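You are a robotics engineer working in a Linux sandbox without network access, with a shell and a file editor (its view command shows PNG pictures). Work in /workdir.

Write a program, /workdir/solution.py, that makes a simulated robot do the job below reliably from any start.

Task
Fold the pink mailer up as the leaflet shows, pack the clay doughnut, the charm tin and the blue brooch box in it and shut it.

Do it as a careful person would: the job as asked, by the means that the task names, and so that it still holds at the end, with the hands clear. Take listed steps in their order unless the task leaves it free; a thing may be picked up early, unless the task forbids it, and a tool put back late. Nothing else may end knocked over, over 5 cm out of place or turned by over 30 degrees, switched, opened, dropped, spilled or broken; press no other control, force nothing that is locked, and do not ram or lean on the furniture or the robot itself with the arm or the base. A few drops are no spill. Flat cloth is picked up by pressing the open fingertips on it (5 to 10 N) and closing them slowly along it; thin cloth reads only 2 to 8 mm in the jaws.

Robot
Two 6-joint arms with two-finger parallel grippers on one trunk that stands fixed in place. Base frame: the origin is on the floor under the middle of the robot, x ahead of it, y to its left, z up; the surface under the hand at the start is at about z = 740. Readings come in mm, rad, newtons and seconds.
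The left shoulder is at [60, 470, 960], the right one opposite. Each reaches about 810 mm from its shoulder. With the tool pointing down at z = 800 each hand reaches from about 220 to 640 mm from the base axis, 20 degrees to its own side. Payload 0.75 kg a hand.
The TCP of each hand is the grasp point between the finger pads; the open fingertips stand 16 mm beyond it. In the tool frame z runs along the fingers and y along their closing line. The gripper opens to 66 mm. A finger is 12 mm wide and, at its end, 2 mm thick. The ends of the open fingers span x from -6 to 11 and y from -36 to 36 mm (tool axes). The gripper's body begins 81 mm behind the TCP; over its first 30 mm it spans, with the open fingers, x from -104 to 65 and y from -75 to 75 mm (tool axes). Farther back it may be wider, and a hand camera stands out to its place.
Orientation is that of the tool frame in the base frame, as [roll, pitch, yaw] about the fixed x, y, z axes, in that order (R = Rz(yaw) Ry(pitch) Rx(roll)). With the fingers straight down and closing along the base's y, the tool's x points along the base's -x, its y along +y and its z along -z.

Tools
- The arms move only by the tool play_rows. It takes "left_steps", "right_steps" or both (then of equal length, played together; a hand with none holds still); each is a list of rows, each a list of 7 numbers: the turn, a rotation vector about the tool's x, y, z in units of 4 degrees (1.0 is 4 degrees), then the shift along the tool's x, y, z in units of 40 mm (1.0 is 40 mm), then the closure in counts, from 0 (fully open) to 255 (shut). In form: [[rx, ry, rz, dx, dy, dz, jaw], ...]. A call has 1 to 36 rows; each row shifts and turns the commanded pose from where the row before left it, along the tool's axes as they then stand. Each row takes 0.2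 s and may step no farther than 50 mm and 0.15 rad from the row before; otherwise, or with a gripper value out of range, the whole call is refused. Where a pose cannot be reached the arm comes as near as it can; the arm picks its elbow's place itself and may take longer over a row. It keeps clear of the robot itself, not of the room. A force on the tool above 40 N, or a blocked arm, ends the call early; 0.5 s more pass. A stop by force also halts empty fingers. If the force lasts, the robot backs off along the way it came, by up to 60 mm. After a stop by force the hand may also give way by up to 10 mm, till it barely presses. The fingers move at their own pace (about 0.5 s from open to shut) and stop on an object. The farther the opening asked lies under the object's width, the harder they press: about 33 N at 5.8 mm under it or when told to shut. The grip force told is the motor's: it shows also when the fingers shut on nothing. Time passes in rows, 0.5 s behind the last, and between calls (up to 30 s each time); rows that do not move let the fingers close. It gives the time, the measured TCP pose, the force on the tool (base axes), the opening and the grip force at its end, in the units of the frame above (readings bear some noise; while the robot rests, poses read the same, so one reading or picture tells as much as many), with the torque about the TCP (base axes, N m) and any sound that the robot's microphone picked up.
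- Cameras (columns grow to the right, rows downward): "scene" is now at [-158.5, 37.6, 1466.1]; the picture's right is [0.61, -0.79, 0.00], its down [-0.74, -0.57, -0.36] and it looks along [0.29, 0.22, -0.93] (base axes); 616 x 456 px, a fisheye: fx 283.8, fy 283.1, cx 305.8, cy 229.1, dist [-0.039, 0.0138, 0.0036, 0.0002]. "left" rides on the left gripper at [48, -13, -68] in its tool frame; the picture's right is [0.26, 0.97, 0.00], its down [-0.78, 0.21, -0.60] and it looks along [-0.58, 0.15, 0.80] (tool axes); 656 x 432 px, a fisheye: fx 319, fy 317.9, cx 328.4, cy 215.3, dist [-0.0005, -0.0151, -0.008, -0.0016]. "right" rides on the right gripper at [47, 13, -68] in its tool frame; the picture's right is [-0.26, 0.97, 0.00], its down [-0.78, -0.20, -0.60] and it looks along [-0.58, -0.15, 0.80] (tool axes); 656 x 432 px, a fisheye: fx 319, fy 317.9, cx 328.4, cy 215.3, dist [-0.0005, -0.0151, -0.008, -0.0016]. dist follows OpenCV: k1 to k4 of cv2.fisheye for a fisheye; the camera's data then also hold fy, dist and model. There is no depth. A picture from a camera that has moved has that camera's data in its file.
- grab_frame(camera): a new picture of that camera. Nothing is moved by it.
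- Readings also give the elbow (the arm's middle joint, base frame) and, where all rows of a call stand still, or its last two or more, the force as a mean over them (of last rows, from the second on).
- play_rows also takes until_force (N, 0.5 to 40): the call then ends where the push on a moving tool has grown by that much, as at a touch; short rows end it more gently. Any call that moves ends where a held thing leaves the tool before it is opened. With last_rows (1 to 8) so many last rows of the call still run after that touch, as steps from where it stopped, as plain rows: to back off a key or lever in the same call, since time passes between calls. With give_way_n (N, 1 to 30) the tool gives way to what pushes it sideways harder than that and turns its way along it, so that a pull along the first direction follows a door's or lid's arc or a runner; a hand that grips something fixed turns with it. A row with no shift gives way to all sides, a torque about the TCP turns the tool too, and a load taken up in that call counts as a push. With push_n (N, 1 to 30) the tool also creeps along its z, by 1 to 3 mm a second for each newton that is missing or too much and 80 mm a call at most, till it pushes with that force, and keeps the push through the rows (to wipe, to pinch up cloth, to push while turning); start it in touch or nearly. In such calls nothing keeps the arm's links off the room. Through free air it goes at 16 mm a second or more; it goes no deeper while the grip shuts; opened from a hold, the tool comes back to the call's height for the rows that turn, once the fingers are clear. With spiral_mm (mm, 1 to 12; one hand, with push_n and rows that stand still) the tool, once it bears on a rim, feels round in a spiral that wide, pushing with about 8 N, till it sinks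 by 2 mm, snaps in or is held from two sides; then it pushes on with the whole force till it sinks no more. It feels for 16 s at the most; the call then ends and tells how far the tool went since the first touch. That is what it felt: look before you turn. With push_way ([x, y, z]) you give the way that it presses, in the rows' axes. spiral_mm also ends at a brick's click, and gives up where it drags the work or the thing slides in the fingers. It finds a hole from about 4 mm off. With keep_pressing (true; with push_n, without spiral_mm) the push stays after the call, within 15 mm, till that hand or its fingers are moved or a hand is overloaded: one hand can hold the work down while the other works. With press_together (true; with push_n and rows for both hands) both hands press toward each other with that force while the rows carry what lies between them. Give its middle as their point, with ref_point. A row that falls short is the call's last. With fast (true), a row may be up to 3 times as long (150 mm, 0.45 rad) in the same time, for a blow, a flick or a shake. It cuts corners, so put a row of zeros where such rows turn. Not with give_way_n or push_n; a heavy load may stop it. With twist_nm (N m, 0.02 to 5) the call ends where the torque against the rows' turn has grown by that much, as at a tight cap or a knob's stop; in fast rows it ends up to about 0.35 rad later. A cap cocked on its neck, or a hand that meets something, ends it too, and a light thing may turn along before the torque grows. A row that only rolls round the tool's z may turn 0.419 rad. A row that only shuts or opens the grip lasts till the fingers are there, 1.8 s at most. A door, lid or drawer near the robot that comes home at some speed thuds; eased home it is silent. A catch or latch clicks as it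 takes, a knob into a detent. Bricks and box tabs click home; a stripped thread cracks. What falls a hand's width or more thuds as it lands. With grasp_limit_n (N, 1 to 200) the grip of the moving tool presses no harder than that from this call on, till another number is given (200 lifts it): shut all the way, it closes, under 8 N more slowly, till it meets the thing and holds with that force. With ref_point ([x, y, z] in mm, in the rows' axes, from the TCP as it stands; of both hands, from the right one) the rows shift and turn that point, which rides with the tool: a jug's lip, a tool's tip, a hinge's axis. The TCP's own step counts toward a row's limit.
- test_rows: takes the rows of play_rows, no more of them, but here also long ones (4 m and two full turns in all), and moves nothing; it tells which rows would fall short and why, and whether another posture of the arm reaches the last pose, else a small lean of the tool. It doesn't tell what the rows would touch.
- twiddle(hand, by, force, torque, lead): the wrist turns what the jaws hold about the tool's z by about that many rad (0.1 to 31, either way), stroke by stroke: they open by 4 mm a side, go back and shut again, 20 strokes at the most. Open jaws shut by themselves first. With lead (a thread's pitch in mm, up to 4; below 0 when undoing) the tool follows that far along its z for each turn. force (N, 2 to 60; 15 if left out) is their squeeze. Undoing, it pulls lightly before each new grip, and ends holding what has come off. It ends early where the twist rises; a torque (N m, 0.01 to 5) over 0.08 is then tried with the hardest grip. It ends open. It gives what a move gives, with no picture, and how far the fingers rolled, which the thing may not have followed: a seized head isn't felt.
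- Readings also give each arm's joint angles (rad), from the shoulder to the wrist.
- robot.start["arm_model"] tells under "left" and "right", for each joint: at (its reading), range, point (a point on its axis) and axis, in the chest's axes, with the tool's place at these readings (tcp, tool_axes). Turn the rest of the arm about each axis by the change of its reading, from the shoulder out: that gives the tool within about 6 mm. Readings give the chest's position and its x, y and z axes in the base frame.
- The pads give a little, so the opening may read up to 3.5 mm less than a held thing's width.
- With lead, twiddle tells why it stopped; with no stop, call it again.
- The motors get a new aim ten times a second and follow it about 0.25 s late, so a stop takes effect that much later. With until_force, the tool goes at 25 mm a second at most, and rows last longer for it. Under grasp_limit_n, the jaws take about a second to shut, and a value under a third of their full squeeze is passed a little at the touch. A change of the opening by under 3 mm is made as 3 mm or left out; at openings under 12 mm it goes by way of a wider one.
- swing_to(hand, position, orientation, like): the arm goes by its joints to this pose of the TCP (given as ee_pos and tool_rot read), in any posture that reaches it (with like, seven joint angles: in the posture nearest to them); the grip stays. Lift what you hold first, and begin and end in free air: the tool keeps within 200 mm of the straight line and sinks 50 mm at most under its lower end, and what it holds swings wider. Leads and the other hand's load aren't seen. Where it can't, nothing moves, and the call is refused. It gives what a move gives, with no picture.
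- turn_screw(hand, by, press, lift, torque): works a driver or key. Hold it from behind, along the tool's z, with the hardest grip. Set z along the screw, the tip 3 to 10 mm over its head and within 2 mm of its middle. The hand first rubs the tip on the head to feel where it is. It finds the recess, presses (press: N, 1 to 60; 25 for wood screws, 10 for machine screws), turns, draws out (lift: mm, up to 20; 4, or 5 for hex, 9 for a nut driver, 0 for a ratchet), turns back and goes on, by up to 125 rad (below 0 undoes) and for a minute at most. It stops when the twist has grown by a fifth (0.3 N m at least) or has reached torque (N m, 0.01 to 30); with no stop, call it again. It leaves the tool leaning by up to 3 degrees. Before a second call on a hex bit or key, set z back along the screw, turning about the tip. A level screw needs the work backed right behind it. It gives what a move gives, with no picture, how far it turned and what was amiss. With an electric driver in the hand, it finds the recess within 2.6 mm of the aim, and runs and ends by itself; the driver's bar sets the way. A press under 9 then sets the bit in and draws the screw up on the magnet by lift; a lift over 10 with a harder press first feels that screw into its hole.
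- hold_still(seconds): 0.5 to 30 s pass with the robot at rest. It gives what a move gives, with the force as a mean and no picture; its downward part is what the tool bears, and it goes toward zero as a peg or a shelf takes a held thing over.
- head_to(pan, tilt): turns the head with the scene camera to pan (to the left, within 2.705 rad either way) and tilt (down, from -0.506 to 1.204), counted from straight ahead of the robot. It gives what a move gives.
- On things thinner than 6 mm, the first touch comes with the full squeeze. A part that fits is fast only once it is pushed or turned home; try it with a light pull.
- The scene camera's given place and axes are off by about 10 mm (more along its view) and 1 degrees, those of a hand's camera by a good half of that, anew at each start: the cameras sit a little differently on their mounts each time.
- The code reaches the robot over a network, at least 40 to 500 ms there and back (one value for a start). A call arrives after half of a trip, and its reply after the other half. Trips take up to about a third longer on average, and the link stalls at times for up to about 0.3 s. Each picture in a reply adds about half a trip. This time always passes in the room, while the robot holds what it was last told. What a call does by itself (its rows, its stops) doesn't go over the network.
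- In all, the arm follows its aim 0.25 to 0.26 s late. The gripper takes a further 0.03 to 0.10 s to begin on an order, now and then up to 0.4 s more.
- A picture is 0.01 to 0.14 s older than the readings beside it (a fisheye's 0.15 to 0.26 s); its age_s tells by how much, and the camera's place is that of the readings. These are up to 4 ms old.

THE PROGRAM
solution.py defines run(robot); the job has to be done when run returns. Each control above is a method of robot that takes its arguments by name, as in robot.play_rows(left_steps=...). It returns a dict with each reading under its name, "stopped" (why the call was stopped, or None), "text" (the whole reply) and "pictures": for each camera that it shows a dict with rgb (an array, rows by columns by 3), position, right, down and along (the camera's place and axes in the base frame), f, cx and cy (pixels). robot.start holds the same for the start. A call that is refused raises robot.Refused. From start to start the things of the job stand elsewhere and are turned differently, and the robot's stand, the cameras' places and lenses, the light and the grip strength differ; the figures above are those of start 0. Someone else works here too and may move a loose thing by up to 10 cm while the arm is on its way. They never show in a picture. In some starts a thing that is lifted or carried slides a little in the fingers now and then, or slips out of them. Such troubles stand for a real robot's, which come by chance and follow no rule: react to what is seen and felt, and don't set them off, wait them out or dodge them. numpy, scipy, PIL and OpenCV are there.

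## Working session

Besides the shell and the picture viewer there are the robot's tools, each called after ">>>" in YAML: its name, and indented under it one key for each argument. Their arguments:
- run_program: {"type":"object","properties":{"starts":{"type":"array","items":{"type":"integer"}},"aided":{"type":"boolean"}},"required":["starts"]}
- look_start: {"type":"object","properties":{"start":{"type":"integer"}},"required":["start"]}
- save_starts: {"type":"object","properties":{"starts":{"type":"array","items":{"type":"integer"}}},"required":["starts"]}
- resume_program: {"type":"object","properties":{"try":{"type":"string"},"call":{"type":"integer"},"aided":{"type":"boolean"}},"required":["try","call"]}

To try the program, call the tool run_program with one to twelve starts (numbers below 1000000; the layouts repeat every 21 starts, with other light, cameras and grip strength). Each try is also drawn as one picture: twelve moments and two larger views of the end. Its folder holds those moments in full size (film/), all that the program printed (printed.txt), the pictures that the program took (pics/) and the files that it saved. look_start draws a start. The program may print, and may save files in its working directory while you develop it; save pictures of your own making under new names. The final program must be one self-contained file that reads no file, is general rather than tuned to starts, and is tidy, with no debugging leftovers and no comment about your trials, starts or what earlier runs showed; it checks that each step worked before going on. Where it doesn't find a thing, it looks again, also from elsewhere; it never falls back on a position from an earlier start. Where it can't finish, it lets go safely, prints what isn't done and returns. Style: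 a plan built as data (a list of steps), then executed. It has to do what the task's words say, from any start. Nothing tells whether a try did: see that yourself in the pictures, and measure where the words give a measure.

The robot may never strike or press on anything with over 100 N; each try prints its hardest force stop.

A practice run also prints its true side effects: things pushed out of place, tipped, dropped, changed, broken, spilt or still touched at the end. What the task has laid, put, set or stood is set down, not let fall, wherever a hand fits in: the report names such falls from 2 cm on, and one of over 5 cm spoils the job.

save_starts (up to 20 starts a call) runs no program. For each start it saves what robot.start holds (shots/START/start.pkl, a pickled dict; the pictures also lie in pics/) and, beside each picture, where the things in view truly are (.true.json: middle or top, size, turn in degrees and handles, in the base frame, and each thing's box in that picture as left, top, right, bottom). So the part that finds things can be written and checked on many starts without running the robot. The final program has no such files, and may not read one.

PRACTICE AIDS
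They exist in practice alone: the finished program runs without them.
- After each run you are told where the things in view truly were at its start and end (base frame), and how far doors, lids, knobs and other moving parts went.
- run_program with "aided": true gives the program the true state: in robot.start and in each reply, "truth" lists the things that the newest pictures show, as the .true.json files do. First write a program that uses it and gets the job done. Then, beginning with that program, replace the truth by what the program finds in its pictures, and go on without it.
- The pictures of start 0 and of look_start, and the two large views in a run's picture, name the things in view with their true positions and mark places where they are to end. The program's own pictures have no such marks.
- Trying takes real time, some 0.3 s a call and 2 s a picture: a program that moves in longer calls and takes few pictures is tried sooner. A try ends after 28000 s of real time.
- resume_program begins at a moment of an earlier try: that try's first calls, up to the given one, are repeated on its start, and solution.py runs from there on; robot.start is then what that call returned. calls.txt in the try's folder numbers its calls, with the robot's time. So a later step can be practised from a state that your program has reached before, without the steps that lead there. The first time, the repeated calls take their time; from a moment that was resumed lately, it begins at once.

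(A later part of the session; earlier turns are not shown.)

```bash
cd /workdir && cat src/f_prepare.py src/h_plan.py
```

```text
# ---------------------------------------------------------------- steps: getting ready

SURVEY_POSES = (((20, 70, 190), (0, 0, -60)), ((0, 80, 110), (25, -100, -150)),
                ((60, 60, 110), (25, -130, -20)), ((30, 90, 90), (30, -10, -90)))
WORKPLACES = [on_table(*place) for place in ((374, -6, -2), (372, -22, -2), (370, -38, -3), (364, -50, -3))]
BLANK_RIM = blank_rim()[0]


def find_blank(job):
    job.park()
    for pan, tilt in ((0, 0.85), (0.5, 1.0), (-0.5, 1.0)):
        job.rig.turn_head(pan, tilt)
        picture = job.rig.picture("scene")
        place = search_mailer(picture, picture.told, {}, range(-180, 180, 3))
        if pan:
            job.rig.turn_head(0, 0.85)
        if place is not None:
            return place
    raise Trouble("the flat mailer is not in sight")


def calibrate(job):
    """Learn from the flat blank, whose shape is known, where the fingers and the cameras really are."""
    job.place = find_blank(job)
    survey = job.survey = Survey(job.rig.arms, job.place)
    for name, hand in job.hands.items():
        x, y = np.clip(job.place[0, 3], 300, 400), np.clip(job.place[1, 3] * SIDE[name], -130, 330)
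        seen = 0
        for offset, axes in SURVEY_POSES:
            hand.fly(hand.over_table(np.add((x, y, 0), offset), axes))
            job.rig.rest()
            seen += survey.add(name, job.rig.picture(name))
            survey.solve()
        hand.park()
        require(seen >= 3, f"the {name} camera does not find the flat mailer")
    survey.add_fingers()
    require(survey.solve() < 1, "the sightings of the flat mailer do not agree")
    job.place = survey.places[-1]
    aim_scene_camera(job)


def aim_scene_camera(job):
    fit = Fit([job.view("scene")], job.mailer, np.full(3 + len(CREASES), 0.3))
    require(fit.sound, "the head camera does not find the flat mailer")
    job.scene_nudge, job.scene_spread = job.scene_nudge + fit.eye_nudges[0], (2, 2.5)


def slide_path(start, goal):
    """Places of the blank on its way, on which it goes sideways sooner than forward."""
    shift, turning = (goal - start)[:2, 3], heading(inverse(start) @ goal)
    return [on_table(*(start[:2, 3] + shift * (t ** 2 if shift[0] > 0 else t, t)), heading(start) + t * turning)
            for t in np.linspace(0, 1, 9)]


def swept(start, goal):
    return np.concatenate([carry(place, RIM_POINT[::4])[:, :2] for place in slide_path(start, goal)])


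def distance(points, place):
    return np.linalg.norm(np.reshape(points, (-1, 2)) - place[:2], axis=1).min(initial=np.inf)


def choose_workplace(job):
    """Both hands reach all round the mailer only midway between them; there it must not touch the leaflet."""
    view = job.view("scene")
    rgb, places, lit = plan_view(view.picture, view.eye, ((240, -300), (720, 420)), 0, 3.0)
    paper = ndimage.binary_opening(coloured(lambda red, blue, light: blue / 0.2, rgb, lit) * lit > 0.5, np.ones((21, 21)))
    own = carry(inverse(job.place), places)
    paper &= (own[..., 0] > 285) | (np.abs(own[..., 1]) > np.where(own[..., 0] > 80, 150, 220))
    job.workplace = max(WORKPLACES, key=lambda goal: min(
        [15] + [distance(places[paper][:, :2], point) for point in swept(job.place, goal) if point[0] > 560]))


def easiest(name, points):
    """The most upright attitude in which a hand has leeway at all these points of the room."""
    def rating(axes):
        room = min(leeway(name, pose(point, attitude(name, *axes))) for point in points)
        return min(room, 25) - 0.3 * axes[0] - 0.01 * abs(axes[2] + 60)

    leans = [(0, 0)] + [(lean, toward) for lean in (8, 16, 24, 32, 40) for toward in (-130, -95, -60, -25)]
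    return max(((lean, toward, roll) for lean, toward in leans for roll in range(-210, 91, 15)), key=rating)


def slide_blank(job):
    """Drag the flat blank to the workplace under the tips of both hands."""
    rig, path = job.rig, slide_path(job.place, job.workplace)
    spots = {"left": (30, 120, 0), "right": (30, -150, 0)}
    axes = {name: easiest(name, [carry(place, spot) for place in path[::4]]) for name, spot in spots.items()}

    def over(name, place, height, force=(0, 0, 0)):
        point = carry(place, spots[name]) + (height + 3 * sin(axes[name][0])) * Z
        return Aim(pose(point, attitude(name, *axes[name])), 0, force)

    def pull(name, a, b):
        return 2.5 * unit(carry(b, spots[name]) - carry(a, spots[name])) - 6 * Z

    rig.move({name: over(name, path[0], 90) for name in SIDE}, 200, curved=True)
    rig.move({name: over(name, path[0], 18) for name in SIDE})
    rig.move({name: [over(name, path[0], 4), over(name, path[0], 4, -6 * Z)] for name in SIDE}, 30, False)
    rig.move({name: [over(name, b, 4, pull(name, a, b)) for a, b in zip(path, path[1:])] for name in SIDE}, 50, False)
    rig.move({name: [over(name, path[-1], 4), over(name, path[-1], 50)] for name in SIDE}, 50)


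def resurvey(job, aims):
    """Sight the flat blank from these aims, which also refines the calibration."""
    job.rig.move(aims, 200, curved=True)
    job.rig.rest()
    seen = [job.survey.add(name, job.rig.picture(name)) for name in aims]
    if job.survey.solve() > 1 or not all(seen):
        job.survey.forget_last_place()
        raise Trouble("the flat mailer is not where it was")
    job.place = job.survey.places[-1]


def centre_blank(job):
    left = job.hands["left"]
    for _ in range(4):
        off = inverse(job.workplace) @ job.place
        if np.linalg.norm(off[:2, 3]) < 8 and abs(heading(off)) < 2:
            break
        slide_blank(job)
        job.rig.move({name: hand.over_table((350, 230, 150), (10, -90, -90)) for name, hand in job.hands.items()},
                     200, curved=True)
        job.place = job.workplace
        job.look(*CAMERAS, anywhere=True)
    else:
        raise Trouble("the flat mailer does not slide to where both hands reach it")
    job.survey.places.append(job.place)
    for point, axes in (((0, 150, 150), (10, -90, -90)), ((-22, 150, 70), (45, -95, 0))):
        resurvey(job, {name: hand.at(point, axes, OPEN) for name, hand in job.hands.items()})
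    left.bend_wrist(-1)
    resurvey(job, {"left": left.at((30, 130, 80), (45, -100, -80))})
    for hand in job.hands.values():
        hand.stand_by()
    aim_scene_camera(job)


# ---------------------------------------------------------------- steps: the three things

GRIP_HEIGHT = 7.0
WITHIN_REACH = (200, -600), (720, 600)
SIDINGS = (420, 400), (325, 400), (500, 450), (410, 500), (315, 500), (565, 395), (555, 490), (480, 535)
WORK_ZONE = 335         # the hands come close to the table within this far of the workplace's middle line


def around(place, reach):
    return place[:2, 3] - reach, place[:2, 3] + reach


def leaning(degrees, lean):
    """Tool axes that point toward that bearing, with the camera ahead and the jaws level."""
    return turn(Z * np.radians(degrees)) @ attitude("left", lean, 0, 180)


def locate(job, thing):
    """Find a thing on the table with the head camera, or else with the hands' cameras."""
    def search(camera):
        view = job.view(camera)
        return thing.search(view.picture, view.eye, WITHIN_REACH, 4.0)

    job.park()
    found = search("scene")
    for name, y in (("right", 300), ("left", 380), ("right", 60), ("left", 140)):
        if not found:
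            job.hands[name].fly(job.hands[name].over_table((400, y, 270), (0, 0, -10)))
            found = search(name)
            job.park()
    require(found, f"the {thing.name} is not in sight")
    job.things[thing.name] = found[0]


def look_closely(hand, thing):
    """Find a thing again under the hand, and tell how far it lies from where it was thought to be."""
    job, view = hand.job, hand.job.view(hand.name)
    before = job.things.pop(thing.name)
    found = thing.search(view.picture, view.eye, around(before, 150), 3.0)
    found = found and thing.search(view.picture, view.eye, around(found[0], 90), 1.5)
    require(found, f"the {thing.name} is not where it was")
    job.things[thing.name] = found[0]
    change = inverse(before) @ found[0]
    return np.linalg.norm(change[:2, 3]) + 30 * abs(sin(heading(change)))


def ease(job, thing, name, tip):
    """How well a hand at a thing keeps clear of its limits, the other things, the leaflet and the wall."""
    others = [other[:2, 3] for other_name, other in job.things.items() if other_name != thing.name]
    points = carry(tip, OPEN_HAND - TIP)
    room = min(distance(others, point) for point in points[points[:, 2] < TABLE + 30]) - 32
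    beyond = max((points[:, 0] - 0.3 * (points[:, 2] - TABLE)).max() - 570, points[:, 1].max() - 580, 0)
    return min(leeway(name, tip), 20) + 2 * min(room, 5) - 0.3 * beyond - 0.5 * abs(joints(name, tip)[5])


def choose_grip(job, thing, leans):
    """The hand, the pose of its fingertips, the lean and the width with which a thing is best taken."""
    place = job.things[thing.name]

    def rating(grip):
        name, tip, lean, width = grip
        return ease(job, thing, name, tip) - 0.2 * abs(lean - 5) - 0.6 * width + 0.03 * SIDE[name] * (place[1, 3] - 80)

    grips = [(name, pose(carry(place, GRIP_HEIGHT * Z), leaning(heading(place) + degrees, lean)), lean, width)
             for name in SIDE for degrees, width in thing.grips() for lean in leans]
    return max((grip for grip in grips if leeway(*grip[:2]) > 8), key=rating, default=None)


def pick_up(job, thing, leans):
    """Take a thing and lift it; gives the hand and its lean."""
    for _ in range(4):
        grip = choose_grip(job, thing, leans)
        require(grip, f"the {thing.name} is out of reach")
        name, tip, lean, width = grip
        hand, thought = job.hands[name], job.things[thing.name]
        hand.other.park()
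        hand.fly(Aim(pose(30 * Z) @ tip @ pose(-70 * Z), OPEN))
        if look_closely(hand, thing) < 20:
            break
    for back in (38, 0):
        place = job.things[thing.name]
        turning = (heading(inverse(thought) @ place) + 90) % 180 - 90
        aimed = pose(carry(place, GRIP_HEIGHT * Z), turn(Z * np.radians(turning)) @ tip[:3, :3])
        hand.go(Aim(aimed @ pose(-back * Z)), speed=80)
        require(not back or look_closely(hand, thing) < 7, f"the {thing.name} has been moved")
    require(hand.arm.miss[2] < 6, f"the fingers do not get down beside the {thing.name}")
    hand.settle()
    hand.shut_gently()
    require(abs(hand.arm.opening - width) < 6, f"the {thing.name} is not between the fingers")
    del job.things[thing.name]
    carry_through(hand, thing, hand.here(up=25, back=25))
    return hand, lean


def carry_through(hand, thing, *aims, curved=False):
    hand.rig.move({hand.name: list(aims)}, 120, curved=curved)
    require(hand.arm.opening > thing.width - 9, f"the {thing.name} has slipped out of the fingers")


def set_down(hand, thing, tip):
    carry_through(hand, thing, Aim(pose(10 * Z) @ tip))
    hand.settle()
    hand.work(Aim(tip), Aim(tip, force=-2 * Z), speed=30)
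    require(hand.arm.opening > thing.width - 9, f"the {thing.name} has slipped out of the fingers")
    hand.work(*[Aim(tip, hand.arm.opening + 9)] * 3, grasp_limit_n=200)


def set_aside(job, thing, keep_off):
    """Move a thing to a free spot beside the workplace, clear of these points."""
    hand, lean = pick_up(job, thing, range(-40, 41, 10))
    others = [place[:2, 3] for place in job.things.values()]
    spots = [hand.flip * (x, y, TABLE + GRIP_HEIGHT) + job.workplace[1, 3] * Y for x, y in SIDINGS]
    spot = max(spots, key=lambda spot: min(distance(others, spot) - 35, distance(keep_off, spot), 60))
    tip = max((pose(spot, leaning(degrees, lean)) for degrees in range(0, 360, 10)),
              key=lambda tip: ease(job, thing, hand.name, tip) - abs(joints(hand.name, tip)[5] - hand.arm.motors[5]))
    carry_through(hand, thing, Aim(pose(45 * Z) @ tip))
    set_down(hand, thing, tip)
    job.things[thing.name] = on_table(*spot[:2], 0)
    hand.go(hand.here(back=30), hand.here(OPEN, back=70, up=30), speed=100)
    look_closely(hand, thing)
    hand.park()


def clear_workplace(job):
    path = swept(job.place, job.workplace)
    for _ in range(2 * len(THINGS)):
        for thing in THINGS:
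            locate(job, thing)
        in_the_way = [thing for thing in THINGS for spot in [job.things[thing.name][:2, 3]]
                      if abs(spot[1] - job.workplace[1, 3]) < WORK_ZONE or distance(path, spot) < 45]
        if not in_the_way:
            return
        set_aside(job, min(in_the_way, key=lambda thing: job.things[thing.name][:2, 3].sum()), path)
    raise Trouble("the workplace does not get clear")


def pack(job, thing, spot, lean):
    """Set a thing on the mailer's floor. The hand comes leaning from the front, under the lid's flaps."""
    if thing.name in job.packed:
        return
    if thing.name not in job.things:
        locate(job, thing)
    if choose_grip(job, thing, [lean]) is None:
        set_aside(job, thing, carry(job.place, RIMS["floor"][0] * 1.5)[:, :2])
    hand, _ = pick_up(job, thing, [lean])

    def over(x, y, z, leant):
        return Aim(job.place @ pose((x, y, z), leaning(0, leant)))

    carry_through(hand, thing, over(-45, SIDE[hand.name] * 190, 80, 28), curved=True)
    job.look(hand.name, "scene")
    x, y = spot
    carry_through(hand, thing, over(-30, SIDE[hand.name] * 150, 84, 28), over(-15, y, 84, 28), over(x, y, 42, 28))
    tip = over(x, y, CARD + GRIP_HEIGHT, lean).tip
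    set_down(hand, thing, tip)
    job.packed[thing.name] = spot
    hand.go(over(x, y, 30, lean), over(x, y, 42, 28), over(-15, y, 80, 28), speed=80)
    hand.go(over(-45, SIDE[hand.name] * 190, 100, 28))


# ---------------------------------------------------------------- the plan

PLAN = [
    ("find the mailer and calibrate on it", calibrate),
    ("choose where to fold", choose_workplace),
    ("clear that place", clear_workplace),
    ("slide the flat mailer there", centre_blank),
    ("raise the back wall", raise_wall, "back", 92),
    ("raise the front wall", raise_wall, "front", 88),
    ("crease the front wall", set_wall, "front"),
    ("crease the back wall", set_wall, "back"),
    ("fold the right back ear in", fold_ear, "right", "back", 72),
    ("fold the right front ear in", fold_ear, "right", "front", 72),
    ("fold the left back ear in", fold_ear, "left", "back", 72),
    ("fold the left front ear in", fold_ear, "left", "front", 72),
    ("raise the left side wall", raise_side, "left"),
    ("roll the left side wall over and lock it", lock_side, "left"),
    ("square the right back ear", fold_ear, "right", "back", 87),
    ("square the right front ear", fold_ear, "right", "front", 87),
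    ("raise the right side wall", raise_side, "right"),
    ("roll the right side wall over and lock it", lock_side, "right"),
    ("turn the lid's right wing", turn_wing, "right"),
    ("crease the lid's right wing", set_wing, "right"),
    ("turn the lid's left wing", turn_wing, "left"),
    ("crease the lid's left wing", set_wing, "left"),
    ("fold the tuck flap", turn_tuck),
    ("pack the clay doughnut", pack, DOUGHNUT, (28, 0), 28),
    ("pack the charm tin", pack, TIN, (-19, -30), 5),
    ("pack the blue brooch box", pack, BROOCH_BOX, (-20, 31), 5),
    ("shut the lid", shut_lid),
]
ATTEMPTS = 4


def carry_out(job, action, *arguments):
    """Do one step. After trouble, get clear, look again and try anew; gives the last trouble if it stays undone."""
    for attempt in range(ATTEMPTS):
        try:
            if attempt:
                job.recover()
                if job.workplace is not None:
                    job.review()
            return action(job, *arguments)
        except (Trouble, job.rig.robot.Refused) as trouble:
            complaint = trouble
    return complaint


def run(robot):
    job = Job(robot)
    for index, (_, *step) in enumerate(PLAN):
        complaint = carry_out(job, *step)
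        if complaint:
            print(f"Stopped, because {complaint}. Not done: " + "; ".join(words for words, *_ in PLAN[index:]) + ".")
            carry_out(job, Job.recover)
            return
    print("The mailer is folded, packed and shut.")
```

```bash
cd /workdir && cat src/g_fold.py
```

```text
# ---------------------------------------------------------------- steps: holding the mailer still

INSIDE = 20, -65, 90        # the attitude of a hand that presses on the floor between the raised walls
UPRIGHT = 0, -90, 0, -20    # that of a hand on a side wall, pitched away from the lid


def press_floor(hand, spot, axes, force, rise=30):
    """Pin the mailer to the table with the shut fingertips."""
    if hand.holding == "floor":
        hand.go(hand.here(), hand.here(up=rise), hand.at((*spot, rise + 2), axes), speed=120)
    else:
        let_go(hand)
        hand.fly(hand.at((-30, 150, 110), axes, 0))
        hand.look()
        hand.go(hand.at((spot[0] - 8, spot[1] + 25, 85), axes), hand.at((*spot, 22), axes))
    hand.holding = "floor"
    hand.work(hand.at((*spot, 6.5), axes), hand.at((*spot, 6.5), axes, force=-force * Z))


def pinch_wall(hand):
    """Hold the mailer by the finished side wall."""
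    def astride(height, opening, force=0):
        return hand.at((-25, 85, height), UPRIGHT, opening, -force * Z)

    if hand.holding != "wall":
        let_go(hand)
        hand.fly(hand.at((-30, 170, 130), (10, -90, 0, -20), 34))
        hand.go(astride(90, 34))
        hand.look()
        hand.go(astride(70, 34), astride(25, 34), speed=100)
        hand.settle(1.2)
        hand.holding = "wall"
        hand.work(*[astride(25, 0)] * 4, astride(25, 0, 14))
        require(4 < hand.arm.opening < 13, "the side wall is not between the fingers")


def shift(hand, goal):
    """Slide the mailer by its side wall."""
    pinch_wall(hand)
    if np.linalg.norm(nudge_of(inverse(goal) @ hand.job.place) * np.repeat([1, 0.15], 3)) > 10:
        tip = goal @ inverse(hand.job.place) @ hand.arm.aim.tip
        hand.work(hand.here(force=-2 * Z), Aim(tip, force=-2 * Z), Aim(tip, force=-14 * Z), speed=60)
        hand.job.place = pose(hand.arm.miss * (1, 1, 0)) @ goal


def hold_still(hand, spot):
    if hand.job.spreads[hand.crease("inner")] == LOCKED:
        pinch_wall(hand)
    elif hand.holding != "floor" or np.linalg.norm(hand.outer_finger()[:2] - spot) > 12:
        press_floor(hand, spot, INSIDE, 18)


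def span_ears(hand):
    """Hold the front and the back wall upright by drawing their folded ears together."""
    def across(height, opening, force=0, y=71):
        return hand.at((0, y, height), (55, -90, -90), opening, -force * Z)

    let_go(hand)
    hand.fly(across(110, 44, y=130))
    hand.look()
    hand.go(across(68, 44))
    hand.settle()
    hand.holding = "ears"
    for stage in ((52, 44, 4), (48, 34, 6), (44, 24, 8), (40, 14, 10)):
        hand.work(across(*stage), across(*stage), speed=30)
    hand.expect(["front", "back"], (85, 85))


def let_go(hand):
    if hand.holding == "floor":
        hand.go(hand.here(), hand.here(up=50, back=35))
    elif hand.holding == "wall":
        hand.go(hand.here(0), hand.here(30), hand.here(30), hand.here(30, up=65), speed=100)
    elif hand.holding == "ears":
        hand.go(hand.here(), hand.here(up=45), speed=50)
    if hand.holding:
        hand.holding = None
        hand.go(Aim(pose(hand.job.place[:3, :3] @ (hand.flip * (-15, 100, 30))) @ hand.arm.aim.tip))
        hand.stand_by()


# ---------------------------------------------------------------- steps: front and back wall

END = {"front": -1, "back": 1}
ON_FLAT = {"front": ((4, -25), (30, -95, -70)), "back": ((-5, -30), (40, -35, -90))}


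def skim(hand, x, y, z, force=(0, 0, 0), lean=14):
    """An aim for the outer finger of the open hand, which points inward."""
    return hand.at((x, y, z), (lean, -90, 0), OPEN, force, 1)


def edge_height(hand, flap, x, y):
    return carry(panel_frames(hand.job.folds)[hand.crease(flap)], hand.flip * (x, y, 0))[2]


def get_under(hand, flaps, x, edge, length, lift, raised):
    """Lift a flat flap by friction on its cut edge, which leaves it a little bent, then slip a finger under it."""
    def feel(y, lean):
        return [skim(hand, x, y + 5, 0, lean=lean), skim(hand, x, y + 5, 0, -Z, lean)] + [
            skim(hand, x, y, z, -3.5 * Y, lean) for z in np.linspace(0, 2.4, 7)]

    def arc(z, push=3.5, lean=14, inset=0):
        a = np.degrees(np.arcsin(z / (length - inset)))
        return skim(hand, x, felt - length + (length - inset) * cos(a), 1.3 + z,
                    (0, -push * cos(a), min(z / 20, 1) - push * sin(a)), lean)

    hand.fly(skim(hand, x, edge + 12, 60))
    hand.look()
    for _ in range(3):
        hand.go(skim(hand, x, edge + 8, 12))
        hand.look()
        hand.go(skim(hand, x, edge + 6, 9))
        hand.settle(2.5)
        felt = edge
        if edge_height(hand, flaps[-1], x, edge) < 3.5:
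            hand.work(*feel(edge, 14), speed=20)
            felt = np.clip(hand.outer_finger()[1], edge - 3, edge + 3)
            steps = np.linspace(0, lift, 2 + lift // 5)[1:]
            hand.work(arc(1.6), arc(2.2), *map(arc, steps), speed=30)
            hand.rig.rest(1)
            hand.work(*[arc(z) for z in steps[-2::-1] if z > 7], arc(6), arc(6, 1.5), arc(6, 0),
                      skim(hand, x, felt + 9, 7), speed=30)
        hand.work(*feel(felt - 0.5, 18), speed=20)
        hand.work(arc(4, 3, 25, 2), arc(8, 3, 35, 4), arc(10, 2, 48, 7), arc(10, 1, 58, 10))
        hand.expect(flaps, raised, np.zeros(len(flaps)))
        hand.look()
        if edge_height(hand, flaps[-1], x, edge) > 8:
            return
        hand.go(skim(hand, x, edge + 12, 14, lean=40), skim(hand, x, edge + 12, 40))
    raise Trouble(f"the finger does not get under the {hand.crease(flaps[-1])}")


def raise_wall(job, wall, most):
    """Push the front or the back wall up from below; it springs about half way back."""
    hand, holder, s, ear = job.hands["left"], job.hands["right"], END[wall], wall + " ear"
    if job.fold(wall) > 42:
        return
    spot, axes = ON_FLAT[wall]

    def pushing(angle, share=1.0):
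        force = share * np.interp(angle, (0, 12, 30, 55, 80, 105), (0, 6, 6, 4, 4, 7))
        pitch = min(1.2 * angle, 30) if wall == "back" else min(angle, 20)
        off = 1.5 + np.interp(angle - pitch, (0, 30, 70), (0, 4.5, 8))
        point = s * (FRONT + 48 * cos(angle) + off * sin(angle)), 70, 1.5 + 48 * sin(angle) - 1.5 * cos(angle)
        return hand.at(point, (58, -90, 0, -s * pitch), OPEN, force * np.array([-s * sin(angle), 0, cos(angle)]), 1)

    def together(aims, speed):
        against = [holder.here(force=(-0.5 * aim.force[0], 0, -23)) for aim in aims]
        job.rig.move({hand.name: aims, holder.name: against}, speed, False)

    press_floor(holder, (spot[0], spot[1] + 12), axes, 16, 40)
    way_in = [skim(hand, s * x, y, 7, -2 * Y, 58) for x, y in ((85, 122), (96, 104), (103, 90), (104, 70))]
    way_in.append(skim(hand, s * 104, 70, 7, -0.5 * Y, 58))
    if job.folds[wall] < 14:
        get_under(hand, [ear], s * 80, 137.7, 52.7, 28, 19)
        press_floor(holder, (s * 40, 120), axes, 12)
        hand.look()
    else:
        hand.fly(skim(hand, s * 85, 160, 60, lean=58))
        hand.go(skim(hand, s * 85, 150, 7, lean=58))
    hand.work(*way_in)
    press_floor(holder, spot, axes, 23, 40)
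    hand.expect([wall, ear], (max(job.folds[wall], 14), 30))
    job.look("left", "right")
    hand.expect([wall, ear], (52, 12), (25, 12), (3, 12), (3, 45))
    for angle in np.linspace(20, most, 3):
        together([pushing(angle - 8), pushing(angle)], 40)
    job.rig.rest(4)
    together([pushing(0.75 * most, 0.5), pushing(0.25 * most, 0)], 60)
    hand.go(skim(hand, s * 100, 170, most / 5 + 3, lean=58), skim(hand, s * 60, 180, 85, lean=30))
    hand.look()
    require(job.fold(wall) > 42, f"the {wall} wall has not come up")


def set_wall(job, wall):
    """Grip the wall's end and bend it well past upright, so that it stays nearly upright."""
    hand, s = job.hands["left"], END[wall]
    if job.fold(wall) > 68:
        return
    steepest = 72 if wall == "front" else 50

    def grip(angle, opening=0, force=0, radius=46, y=73):
        point = s * (FRONT + radius * cos(angle)), y, 1.5 + radius * sin(angle)
        return hand.at(point, (52, -90, -90, s * (90 - np.clip(angle, steepest, 133))), opening, -force * Z)

    let_go(hand.other)
    hand.bend_wrist(-1)
    hand.fly(grip(max(job.folds[wall], steepest) + 6, 36, 0, 105, 150))
    hand.look()
    angle = job.folds[wall] + 6
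    hand.go(grip(max(angle, steepest + 6), 36, 0, 105, 150), grip(angle + 2, 36, 0, 62, 99), grip(angle, 36), speed=80)
    hand.settle()
    start = max(job.folds[wall], steepest - 4)
    hand.work(grip(start, 20), *[grip(start)] * 3)
    hand.expect([wall, wall + " ear"], (78, 0), (55, 10))
    for angle in np.linspace(start, 135, 4)[1:]:
        hand.work(*[grip(a, 0, np.interp(a, (start, 90, 135), (3, 7, 11))) for a in (angle - 16, angle - 8, angle)])
    job.rig.rest(10)
    hand.work(*[grip(angle, 0, force) for angle, force in ((120, 6), (105, 3), (90, 1), (79, 0))])
    hand.work(grip(79, 36), grip(79, 36), grip(79, 36, 0, 105, 150), speed=100)
    hand.go(hand.at((0, 200, 120), (52, -90, -90)))
    hand.look()
    require(job.fold(wall) > 68, f"the {wall} wall does not stay up")


# ---------------------------------------------------------------- steps: ears and side walls

SIDE_FLAPS = ["outer", "top", "inner"]


def fold_ear(job, side, wall, least):
    """Sweep an ear in with the shut fingers, well past square, unless it stands at that angle already."""
    hand, s, ear = job.hands[side], END[wall], wall + " ear"
    if hand.fold(ear) > least:
        return

    def behind(angle, height, share=1.0, gap=5, radius=38):
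        frame = panel_frames({wall: upright, "left " + ear: angle})["left " + ear]
        point = carry(frame, (s * (FRONT + height - 5), EAR_CREASE + radius, -gap))
        return hand.at((*point[:2], height), (52, -80, 0), 0, 2 * share * (frame[:3, 2] - Z * (not stiff)))

    hand.bend_wrist(1)
    let_go(hand)
    hand.other.bend_wrist(1)
    hold_still(hand.other, (-10, 12))
    stiff = hand.other.holding == "wall"
    upright, most = (88, 156 + 4 * s) if stiff else (80, 142)
    start = np.clip(job.folds[hand.crease(ear)] - 22, 0, 45)
    hand.fly(hand.at((s * (70 - start), 175, 80), (52, -80, 0), 0))
    hand.look()
    hand.go(behind(start, 40, 0, 24 - start / 4, 80), behind(start, 36, 0, 22 - start / 4), speed=100)
    hand.expect([ear], 90, 60, 30, 0)
    sweep = np.linspace(start, most, int((most - start) / 11))[1:]
    hand.work(*[behind(angle, np.interp(angle, (60, most), (36, 24))) for angle in sweep], speed=50)
    job.rig.rest(6)
    rest = 0.4 * most + 35
    hand.work(behind(rest + 36, 21, 0.7), behind(rest + 18, 17, 0.4), behind(rest, 14, 0), speed=50)
    hand.work(behind(rest - 12, 14, 0), behind(rest - 28, 14, 0, 8), hand.at((s * 16, 150, 68), (52, -80, 0)), speed=80)
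    hand.go(hand.at((0, 180, 95), (45, -80, 0)))
    hand.look()
    require(hand.fold(ear) > least, f"the {hand.crease(ear)} does not stay in")


def raise_side(job, side):
    hand = job.hands[side]
    if hand.fold("outer") > 30:
        return

    def pushing(angle, share=1.0, radius=100):
        return skim(hand, -8, SIDEWALL + radius * cos(angle) + 2 * sin(angle), 1.5 + radius * sin(angle),
                    2.6 * share * np.array([0, -sin(angle), cos(angle)]), 58)

    hold_still(hand.other, (-4, 38))
    get_under(hand, SIDE_FLAPS, -8, 200, 55, 16, (6, 3.5, 3))
    hand.expect(SIDE_FLAPS, (46, 1, 1), (84, 1, 1), (20, 1, 1), (5, 20, 20), (2, 1, 1))
    for angle in (30, 60, 88):
        hand.work(pushing(angle - 20), pushing(angle - 10), pushing(angle), speed=50)
    job.rig.rest(4)
    hand.work(pushing(75, 0.6), pushing(60, 0.2), pushing(45, 0), pushing(35, 0), pushing(35, 0, 135), speed=80)
    hand.look()
    require(hand.fold("outer") > 30, f"the {side} side wall has not come up")


def roll_over(hand):
    """Roll the inner wall over the ears, pinch it against the outer one and draw its tabs down into their slots."""
    def rolling(outer, bend, radius, lean, opening, push=0, down=0):
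        top = min(0.8 * bend, 95)
        frame = panel_frames({"left outer": outer, "left top": top, "left inner": bend - top})["left inner"]
        axes = lean, -90, 0, -20 * np.clip((56 - lean) / 40, 0, 1)
        return hand.at(carry(frame, (-4, 148.2 + radius, -1)), axes, opening, push * frame[:3, 2] - down * Z, -1)

    def astride(height, width=10, opening=0, down=0):
        return hand.at((0, SIDEWALL + 1 - width / 2, height), UPRIGHT, opening, -down * Z)

    hand.fly(hand.at((-6, 200, 85), (50, -90, 0), OPEN, finger=-1))
    hand.look()
    hand.rig.heard = ""
    hand.expect(SIDE_FLAPS, (90, 76, 103), (50, 50, 45), (85, 60, 60), (46, 20, 20))
    hand.work(rolling(40, 0, 44, 50, OPEN), rolling(65, 0, 42, 52, OPEN, 1), rolling(90, 0, 40, 54, OPEN, 2, 1))
    hand.work(rolling(92, 22, 38, 54, OPEN, 4, 2), rolling(92, 45, 38, 52, OPEN, 4, 1), rolling(92, 68, 38, 42, 64, 5),
              rolling(90, 90, 38, 28, 58, 0, 5), rolling(90, 112, 38, 14, 52, 0, 5), rolling(90, 135, 38, 4, 44, 0, 5))
    hand.work(astride(15, 30, 36, 2))
    hand.work(astride(15, 22), astride(15, 14), *[astride(15)] * 3)
    require(hand.arm.opening < 13, f"the {hand.name} inner wall does not go down behind the ears")
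    hand.work(*[astride(15)] * 4, grasp_limit_n=7)
    for height, down in ((13, 10), (11, 16), (9, 20)):
        hand.work(*[astride(height, down=down)] * 3)
    hand.work(*[astride(12, opening=opening) for opening in (0, 14, 14, 24, 24)], astride(75, opening=24),
              speed=80, grasp_limit_n=200)


def lock_side(job, side):
    """Close a side wall, and press on its top with the sides of both fingers until the tabs click."""
    hand = job.hands[side]

    def on_top(height, down=0, y=71):
        return hand.at((0, y, height), (55, -90, -90), 40, -down * Z)

    if job.spreads[hand.crease("inner")] == LOCKED:
        return
    if job.spreads[hand.other.crease("inner")] == LOCKED:
        pinch_wall(hand.other)
    else:
        span_ears(hand.other)
    if sum(map(hand.fold, SIDE_FLAPS)) < 240:
        roll_over(hand)
    hand.fly(on_top(100, y=110))
    hand.look()
    hand.go(on_top(62))
    for down in (6, 12, 18, 24, 28):
        hand.work(on_top(52, down), on_top(52, down))
        if job.rig.heard.count("click") > 1:
            break
    hand.work(on_top(52), on_top(75), speed=60)
    require("click" in job.rig.heard, f"the tabs of the {side} wall have not clicked home")
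    job.lock({hand.crease(name): angle for name, angle in zip(
        SIDE_FLAPS + ["front ear", "back ear", "front", "back"], (89.5, 82, 97, 89.5, 89.5, 89, 89))})
    hand.go(on_top(110, y=160))
    if hand.other.holding == "ears":
        for ear in ("front ear", "back ear"):
            hand.other.expect([ear], 72, 95, 45)
        let_go(hand.other)


# ---------------------------------------------------------------- steps: the lid

LID_HINGE = np.array([FRONT, 0, 54.7])
LID_LENGTH = TUCK - LID
WING_PLACES = {"left": on_table(365, 50, 0), "right": on_table(345, -20, 0)}


def turn_wing(job, side):
    """Grip a wing of the upright lid from above and turn it forward."""
    hand = job.hands[side]
    if hand.fold("wing") > 50:
        return

    def grip(angle, opening=0, back=0):
        radius = 24 + back * sin(28)
        point = FRONT - radius * sin(angle), WING_CREASE + radius * cos(angle), 126 + back * cos(28)
        return hand.at(point, (28, angle - 90, angle - 90), opening)

    let_go(hand)
    shift(hand.other, WING_PLACES[side])
    start = max(job.folds[hand.crease("wing")], 0)
    hand.fly(grip(start, 36, 70))
    hand.look()
    hand.go(grip(start, 36, 50), grip(start, 36), speed=80)
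    hand.settle()
    hand.work(*[grip(start)] * 4)
    hand.expect(["wing"], 65, 35, 0)
    hand.work(*map(grip, np.linspace(start, 115, 13)[1:]))
    job.rig.rest(3)
    hand.work(*map(grip, (100, 85, 66)))
    hand.work(grip(66, 30), grip(66, 30), grip(66, 30, 70), speed=80)
    hand.go(astride_wing(hand, 62, 30, 10, up=40))
    hand.look()
    require(hand.fold("wing") > 50, f"the {side} wing has not turned")


def astride_wing(hand, angle, back=0, spare=0, push=0, up=0):
    """The jaws round the outside of the corner between the lid and a wing that stands at that angle."""
    half = angle / 2
    inward = -np.array([cos(half), sin(half), 0])
    point = (FRONT, WING_CREASE, 120 + up) + (31 * sin(half) - 1.5 * cos(half) - 4.5 - back) * inward
    return hand.at(point, (27, half - 180, half - 180), min(OPEN, 62 * cos(half) + 3 * sin(half) + spare), push * inward)


def set_wing(job, side):
    """Pinch the wing nearly flat against the lid, so that it springs back to square."""
    hand = job.hands[side]
    if hand.fold("wing") > 88:
        return
    shift(hand.other, WING_PLACES[side])
    if hand.outer_finger()[1] > 160:
        hand.fly(hand.at((60, 170, 180), (20, -100, -90), OPEN))
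    hand.go(astride_wing(hand, 62, 30, 10, up=40))
    hand.look()
    start = job.folds[hand.crease("wing")]
    hand.go(astride_wing(hand, start, 12, 10), speed=80)
    hand.settle()
    hand.work(astride_wing(hand, start, 0, 10), astride_wing(hand, start, 0, 3), astride_wing(hand, start, push=1), speed=30)
    hand.expect(["wing"], 94, 65)
    hand.work(*[astride_wing(hand, angle, push=1) for angle in np.linspace(start, 158, 15)[1:]])
    job.rig.rest(6)
    hand.work(*[astride_wing(hand, angle) for angle in (140, 120, 100, 88)], astride_wing(hand, 88, 4, 16),
              astride_wing(hand, 88, 14, 16), astride_wing(hand, 88, 34, 16, up=40), speed=60)
    hand.go(hand.at((50, 150, 190), (15, -100, -90), OPEN))
    hand.look()
    require(hand.fold("wing") > 88, f"the {side} wing does not stay square")


def turn_tuck(job):
    hand = job.hands["left"]
    if job.fold("tuck") > 42:
        return

    def grip(angle, opening=0, radius=22, down=0):
        point = LID_HINGE + (-radius * sin(angle), 0.47 * (radius - 22), LID_LENGTH + radius * cos(angle))
        return hand.at(point, (25, -90, -90, -angle), opening, -down * Z)

    shift(hand.other, WING_PLACES["left"])
    let_go(hand.other)
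    start = max(job.folds["tuck"], 0)
    hand.fly(hand.at((60, 120, 240), (20, -100, -100), 40), grip(start, 40, 62))
    job.look("left", "right")
    hand.go(grip(start, 40, 60), grip(start, 40), speed=80)
    hand.settle()
    hand.work(*[grip(start)] * 4, grip(start, down=5))
    hand.expect(["tuck"], 51, 25, 0)
    hand.work(*[grip(angle, down=5) for angle in np.linspace(start, 96, 15)[1:]])
    job.rig.rest(2)
    hand.work(grip(85, down=3), grip(70, down=2), grip(55))
    hand.work(grip(55, 30), grip(55, 30), grip(55, 30, 75), speed=80)
    hand.go(hand.at((-20, 170, 210), (25, -90, -90, -30)))
    hand.stand_by()
    job.look("left", "right")
    require(job.fold("tuck") > 42, "the tuck flap has not turned")


def shut_lid(job):
    """Bend the tuck flap past square, carry it in behind the front wall and press the lid home."""
    hand = job.hands["left"]

    def on_tuck(lid, tuck, pitch, opening, down=0, up=0):
        point = carry(panel_frames({"back": 90, "lid": lid, "tuck": tuck})["tuck"], (TUCK + 26, 0, 0))
        return hand.at(point + (2.5 + up) * Z, (32, -90, -90, pitch), opening, (down / 7, 0, -down), -1)

    def astride(lid, tuck, down):
        half, slope = tuck / 2, lid + tuck / 2
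        corner = LID_HINGE + LID_LENGTH * np.array([-sin(lid), 0, cos(lid)])
        point = corner - (26 * sin(half) - 1.5 * cos(half) - 1) * np.array([cos(slope), 0, sin(slope)])
        axes = np.interp(lid, (10, 50), (32, 20)), -90, -90, 90 - slope
        return hand.at(point, axes, 52 * cos(half) + 3 * sin(half), -down * Z)

    def on_lid(lid, opening, pitch, down=0, up=2):
        point = LID_HINGE + 83 * np.array([-sin(lid), 0, cos(lid)]) + up * np.array([cos(lid), 0, sin(lid)])
        return hand.at(point, (20, -90, -90, pitch), opening, -down * Z, 1)

    hand.other.stand_by()
    hand.fly(hand.at((0, 150, 240), (25, -90, -90, -15), 56))
    hand.go(on_tuck(job.folds["lid"], job.folds["tuck"], -15, 56, up=40))
    job.look("left", "right")
    lid, tuck = job.folds["lid"], job.folds["tuck"]
    hand.go(on_tuck(lid, tuck, 5, 56, up=12))
    hand.settle(1.2)
    hand.expect(["lid", "tuck"], (91, 90), (55, 65), (25, 60), (2, 55), (75, 60))
    for stage in ((0, tuck, 5, 56, 1), (2, 72, 18, 56, 5), (4, 95, 35, 54, 9), (4, 95, 36, 44, 9)):
        hand.work(on_tuck(*stage), speed=30)
    for stage in ((5, 98, 9), (7, 110, 7), (15, 110, 6), (25, 110, 4.5), (35, 110, 3.5), (45, 110, 3), (55, 110, 2),
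                  (62, 110, 2), (68, 110, 2), (73, 110, 2)):
        hand.work(astride(*stage), astride(*stage), speed=30)
    hand.work(*[on_lid(73, opening, pitch, 3) for opening, pitch in ((44, -38), (56, -34), (OPEN, -10), (OPEN, 10))],
              speed=30)
    for lid, down in ((80, 6), (86, 8), (90, 8), (91, 12)):
        hand.work(on_lid(lid, OPEN, 10, down), speed=30)
    job.rig.rest(8)
    hand.work(on_lid(90, OPEN, 10, up=80), speed=60)
    hand.stand_by()
    job.rig.rest(3)
    job.look(*CAMERAS)
    require(job.fold("lid") > 86, "the lid does not stay shut")
```

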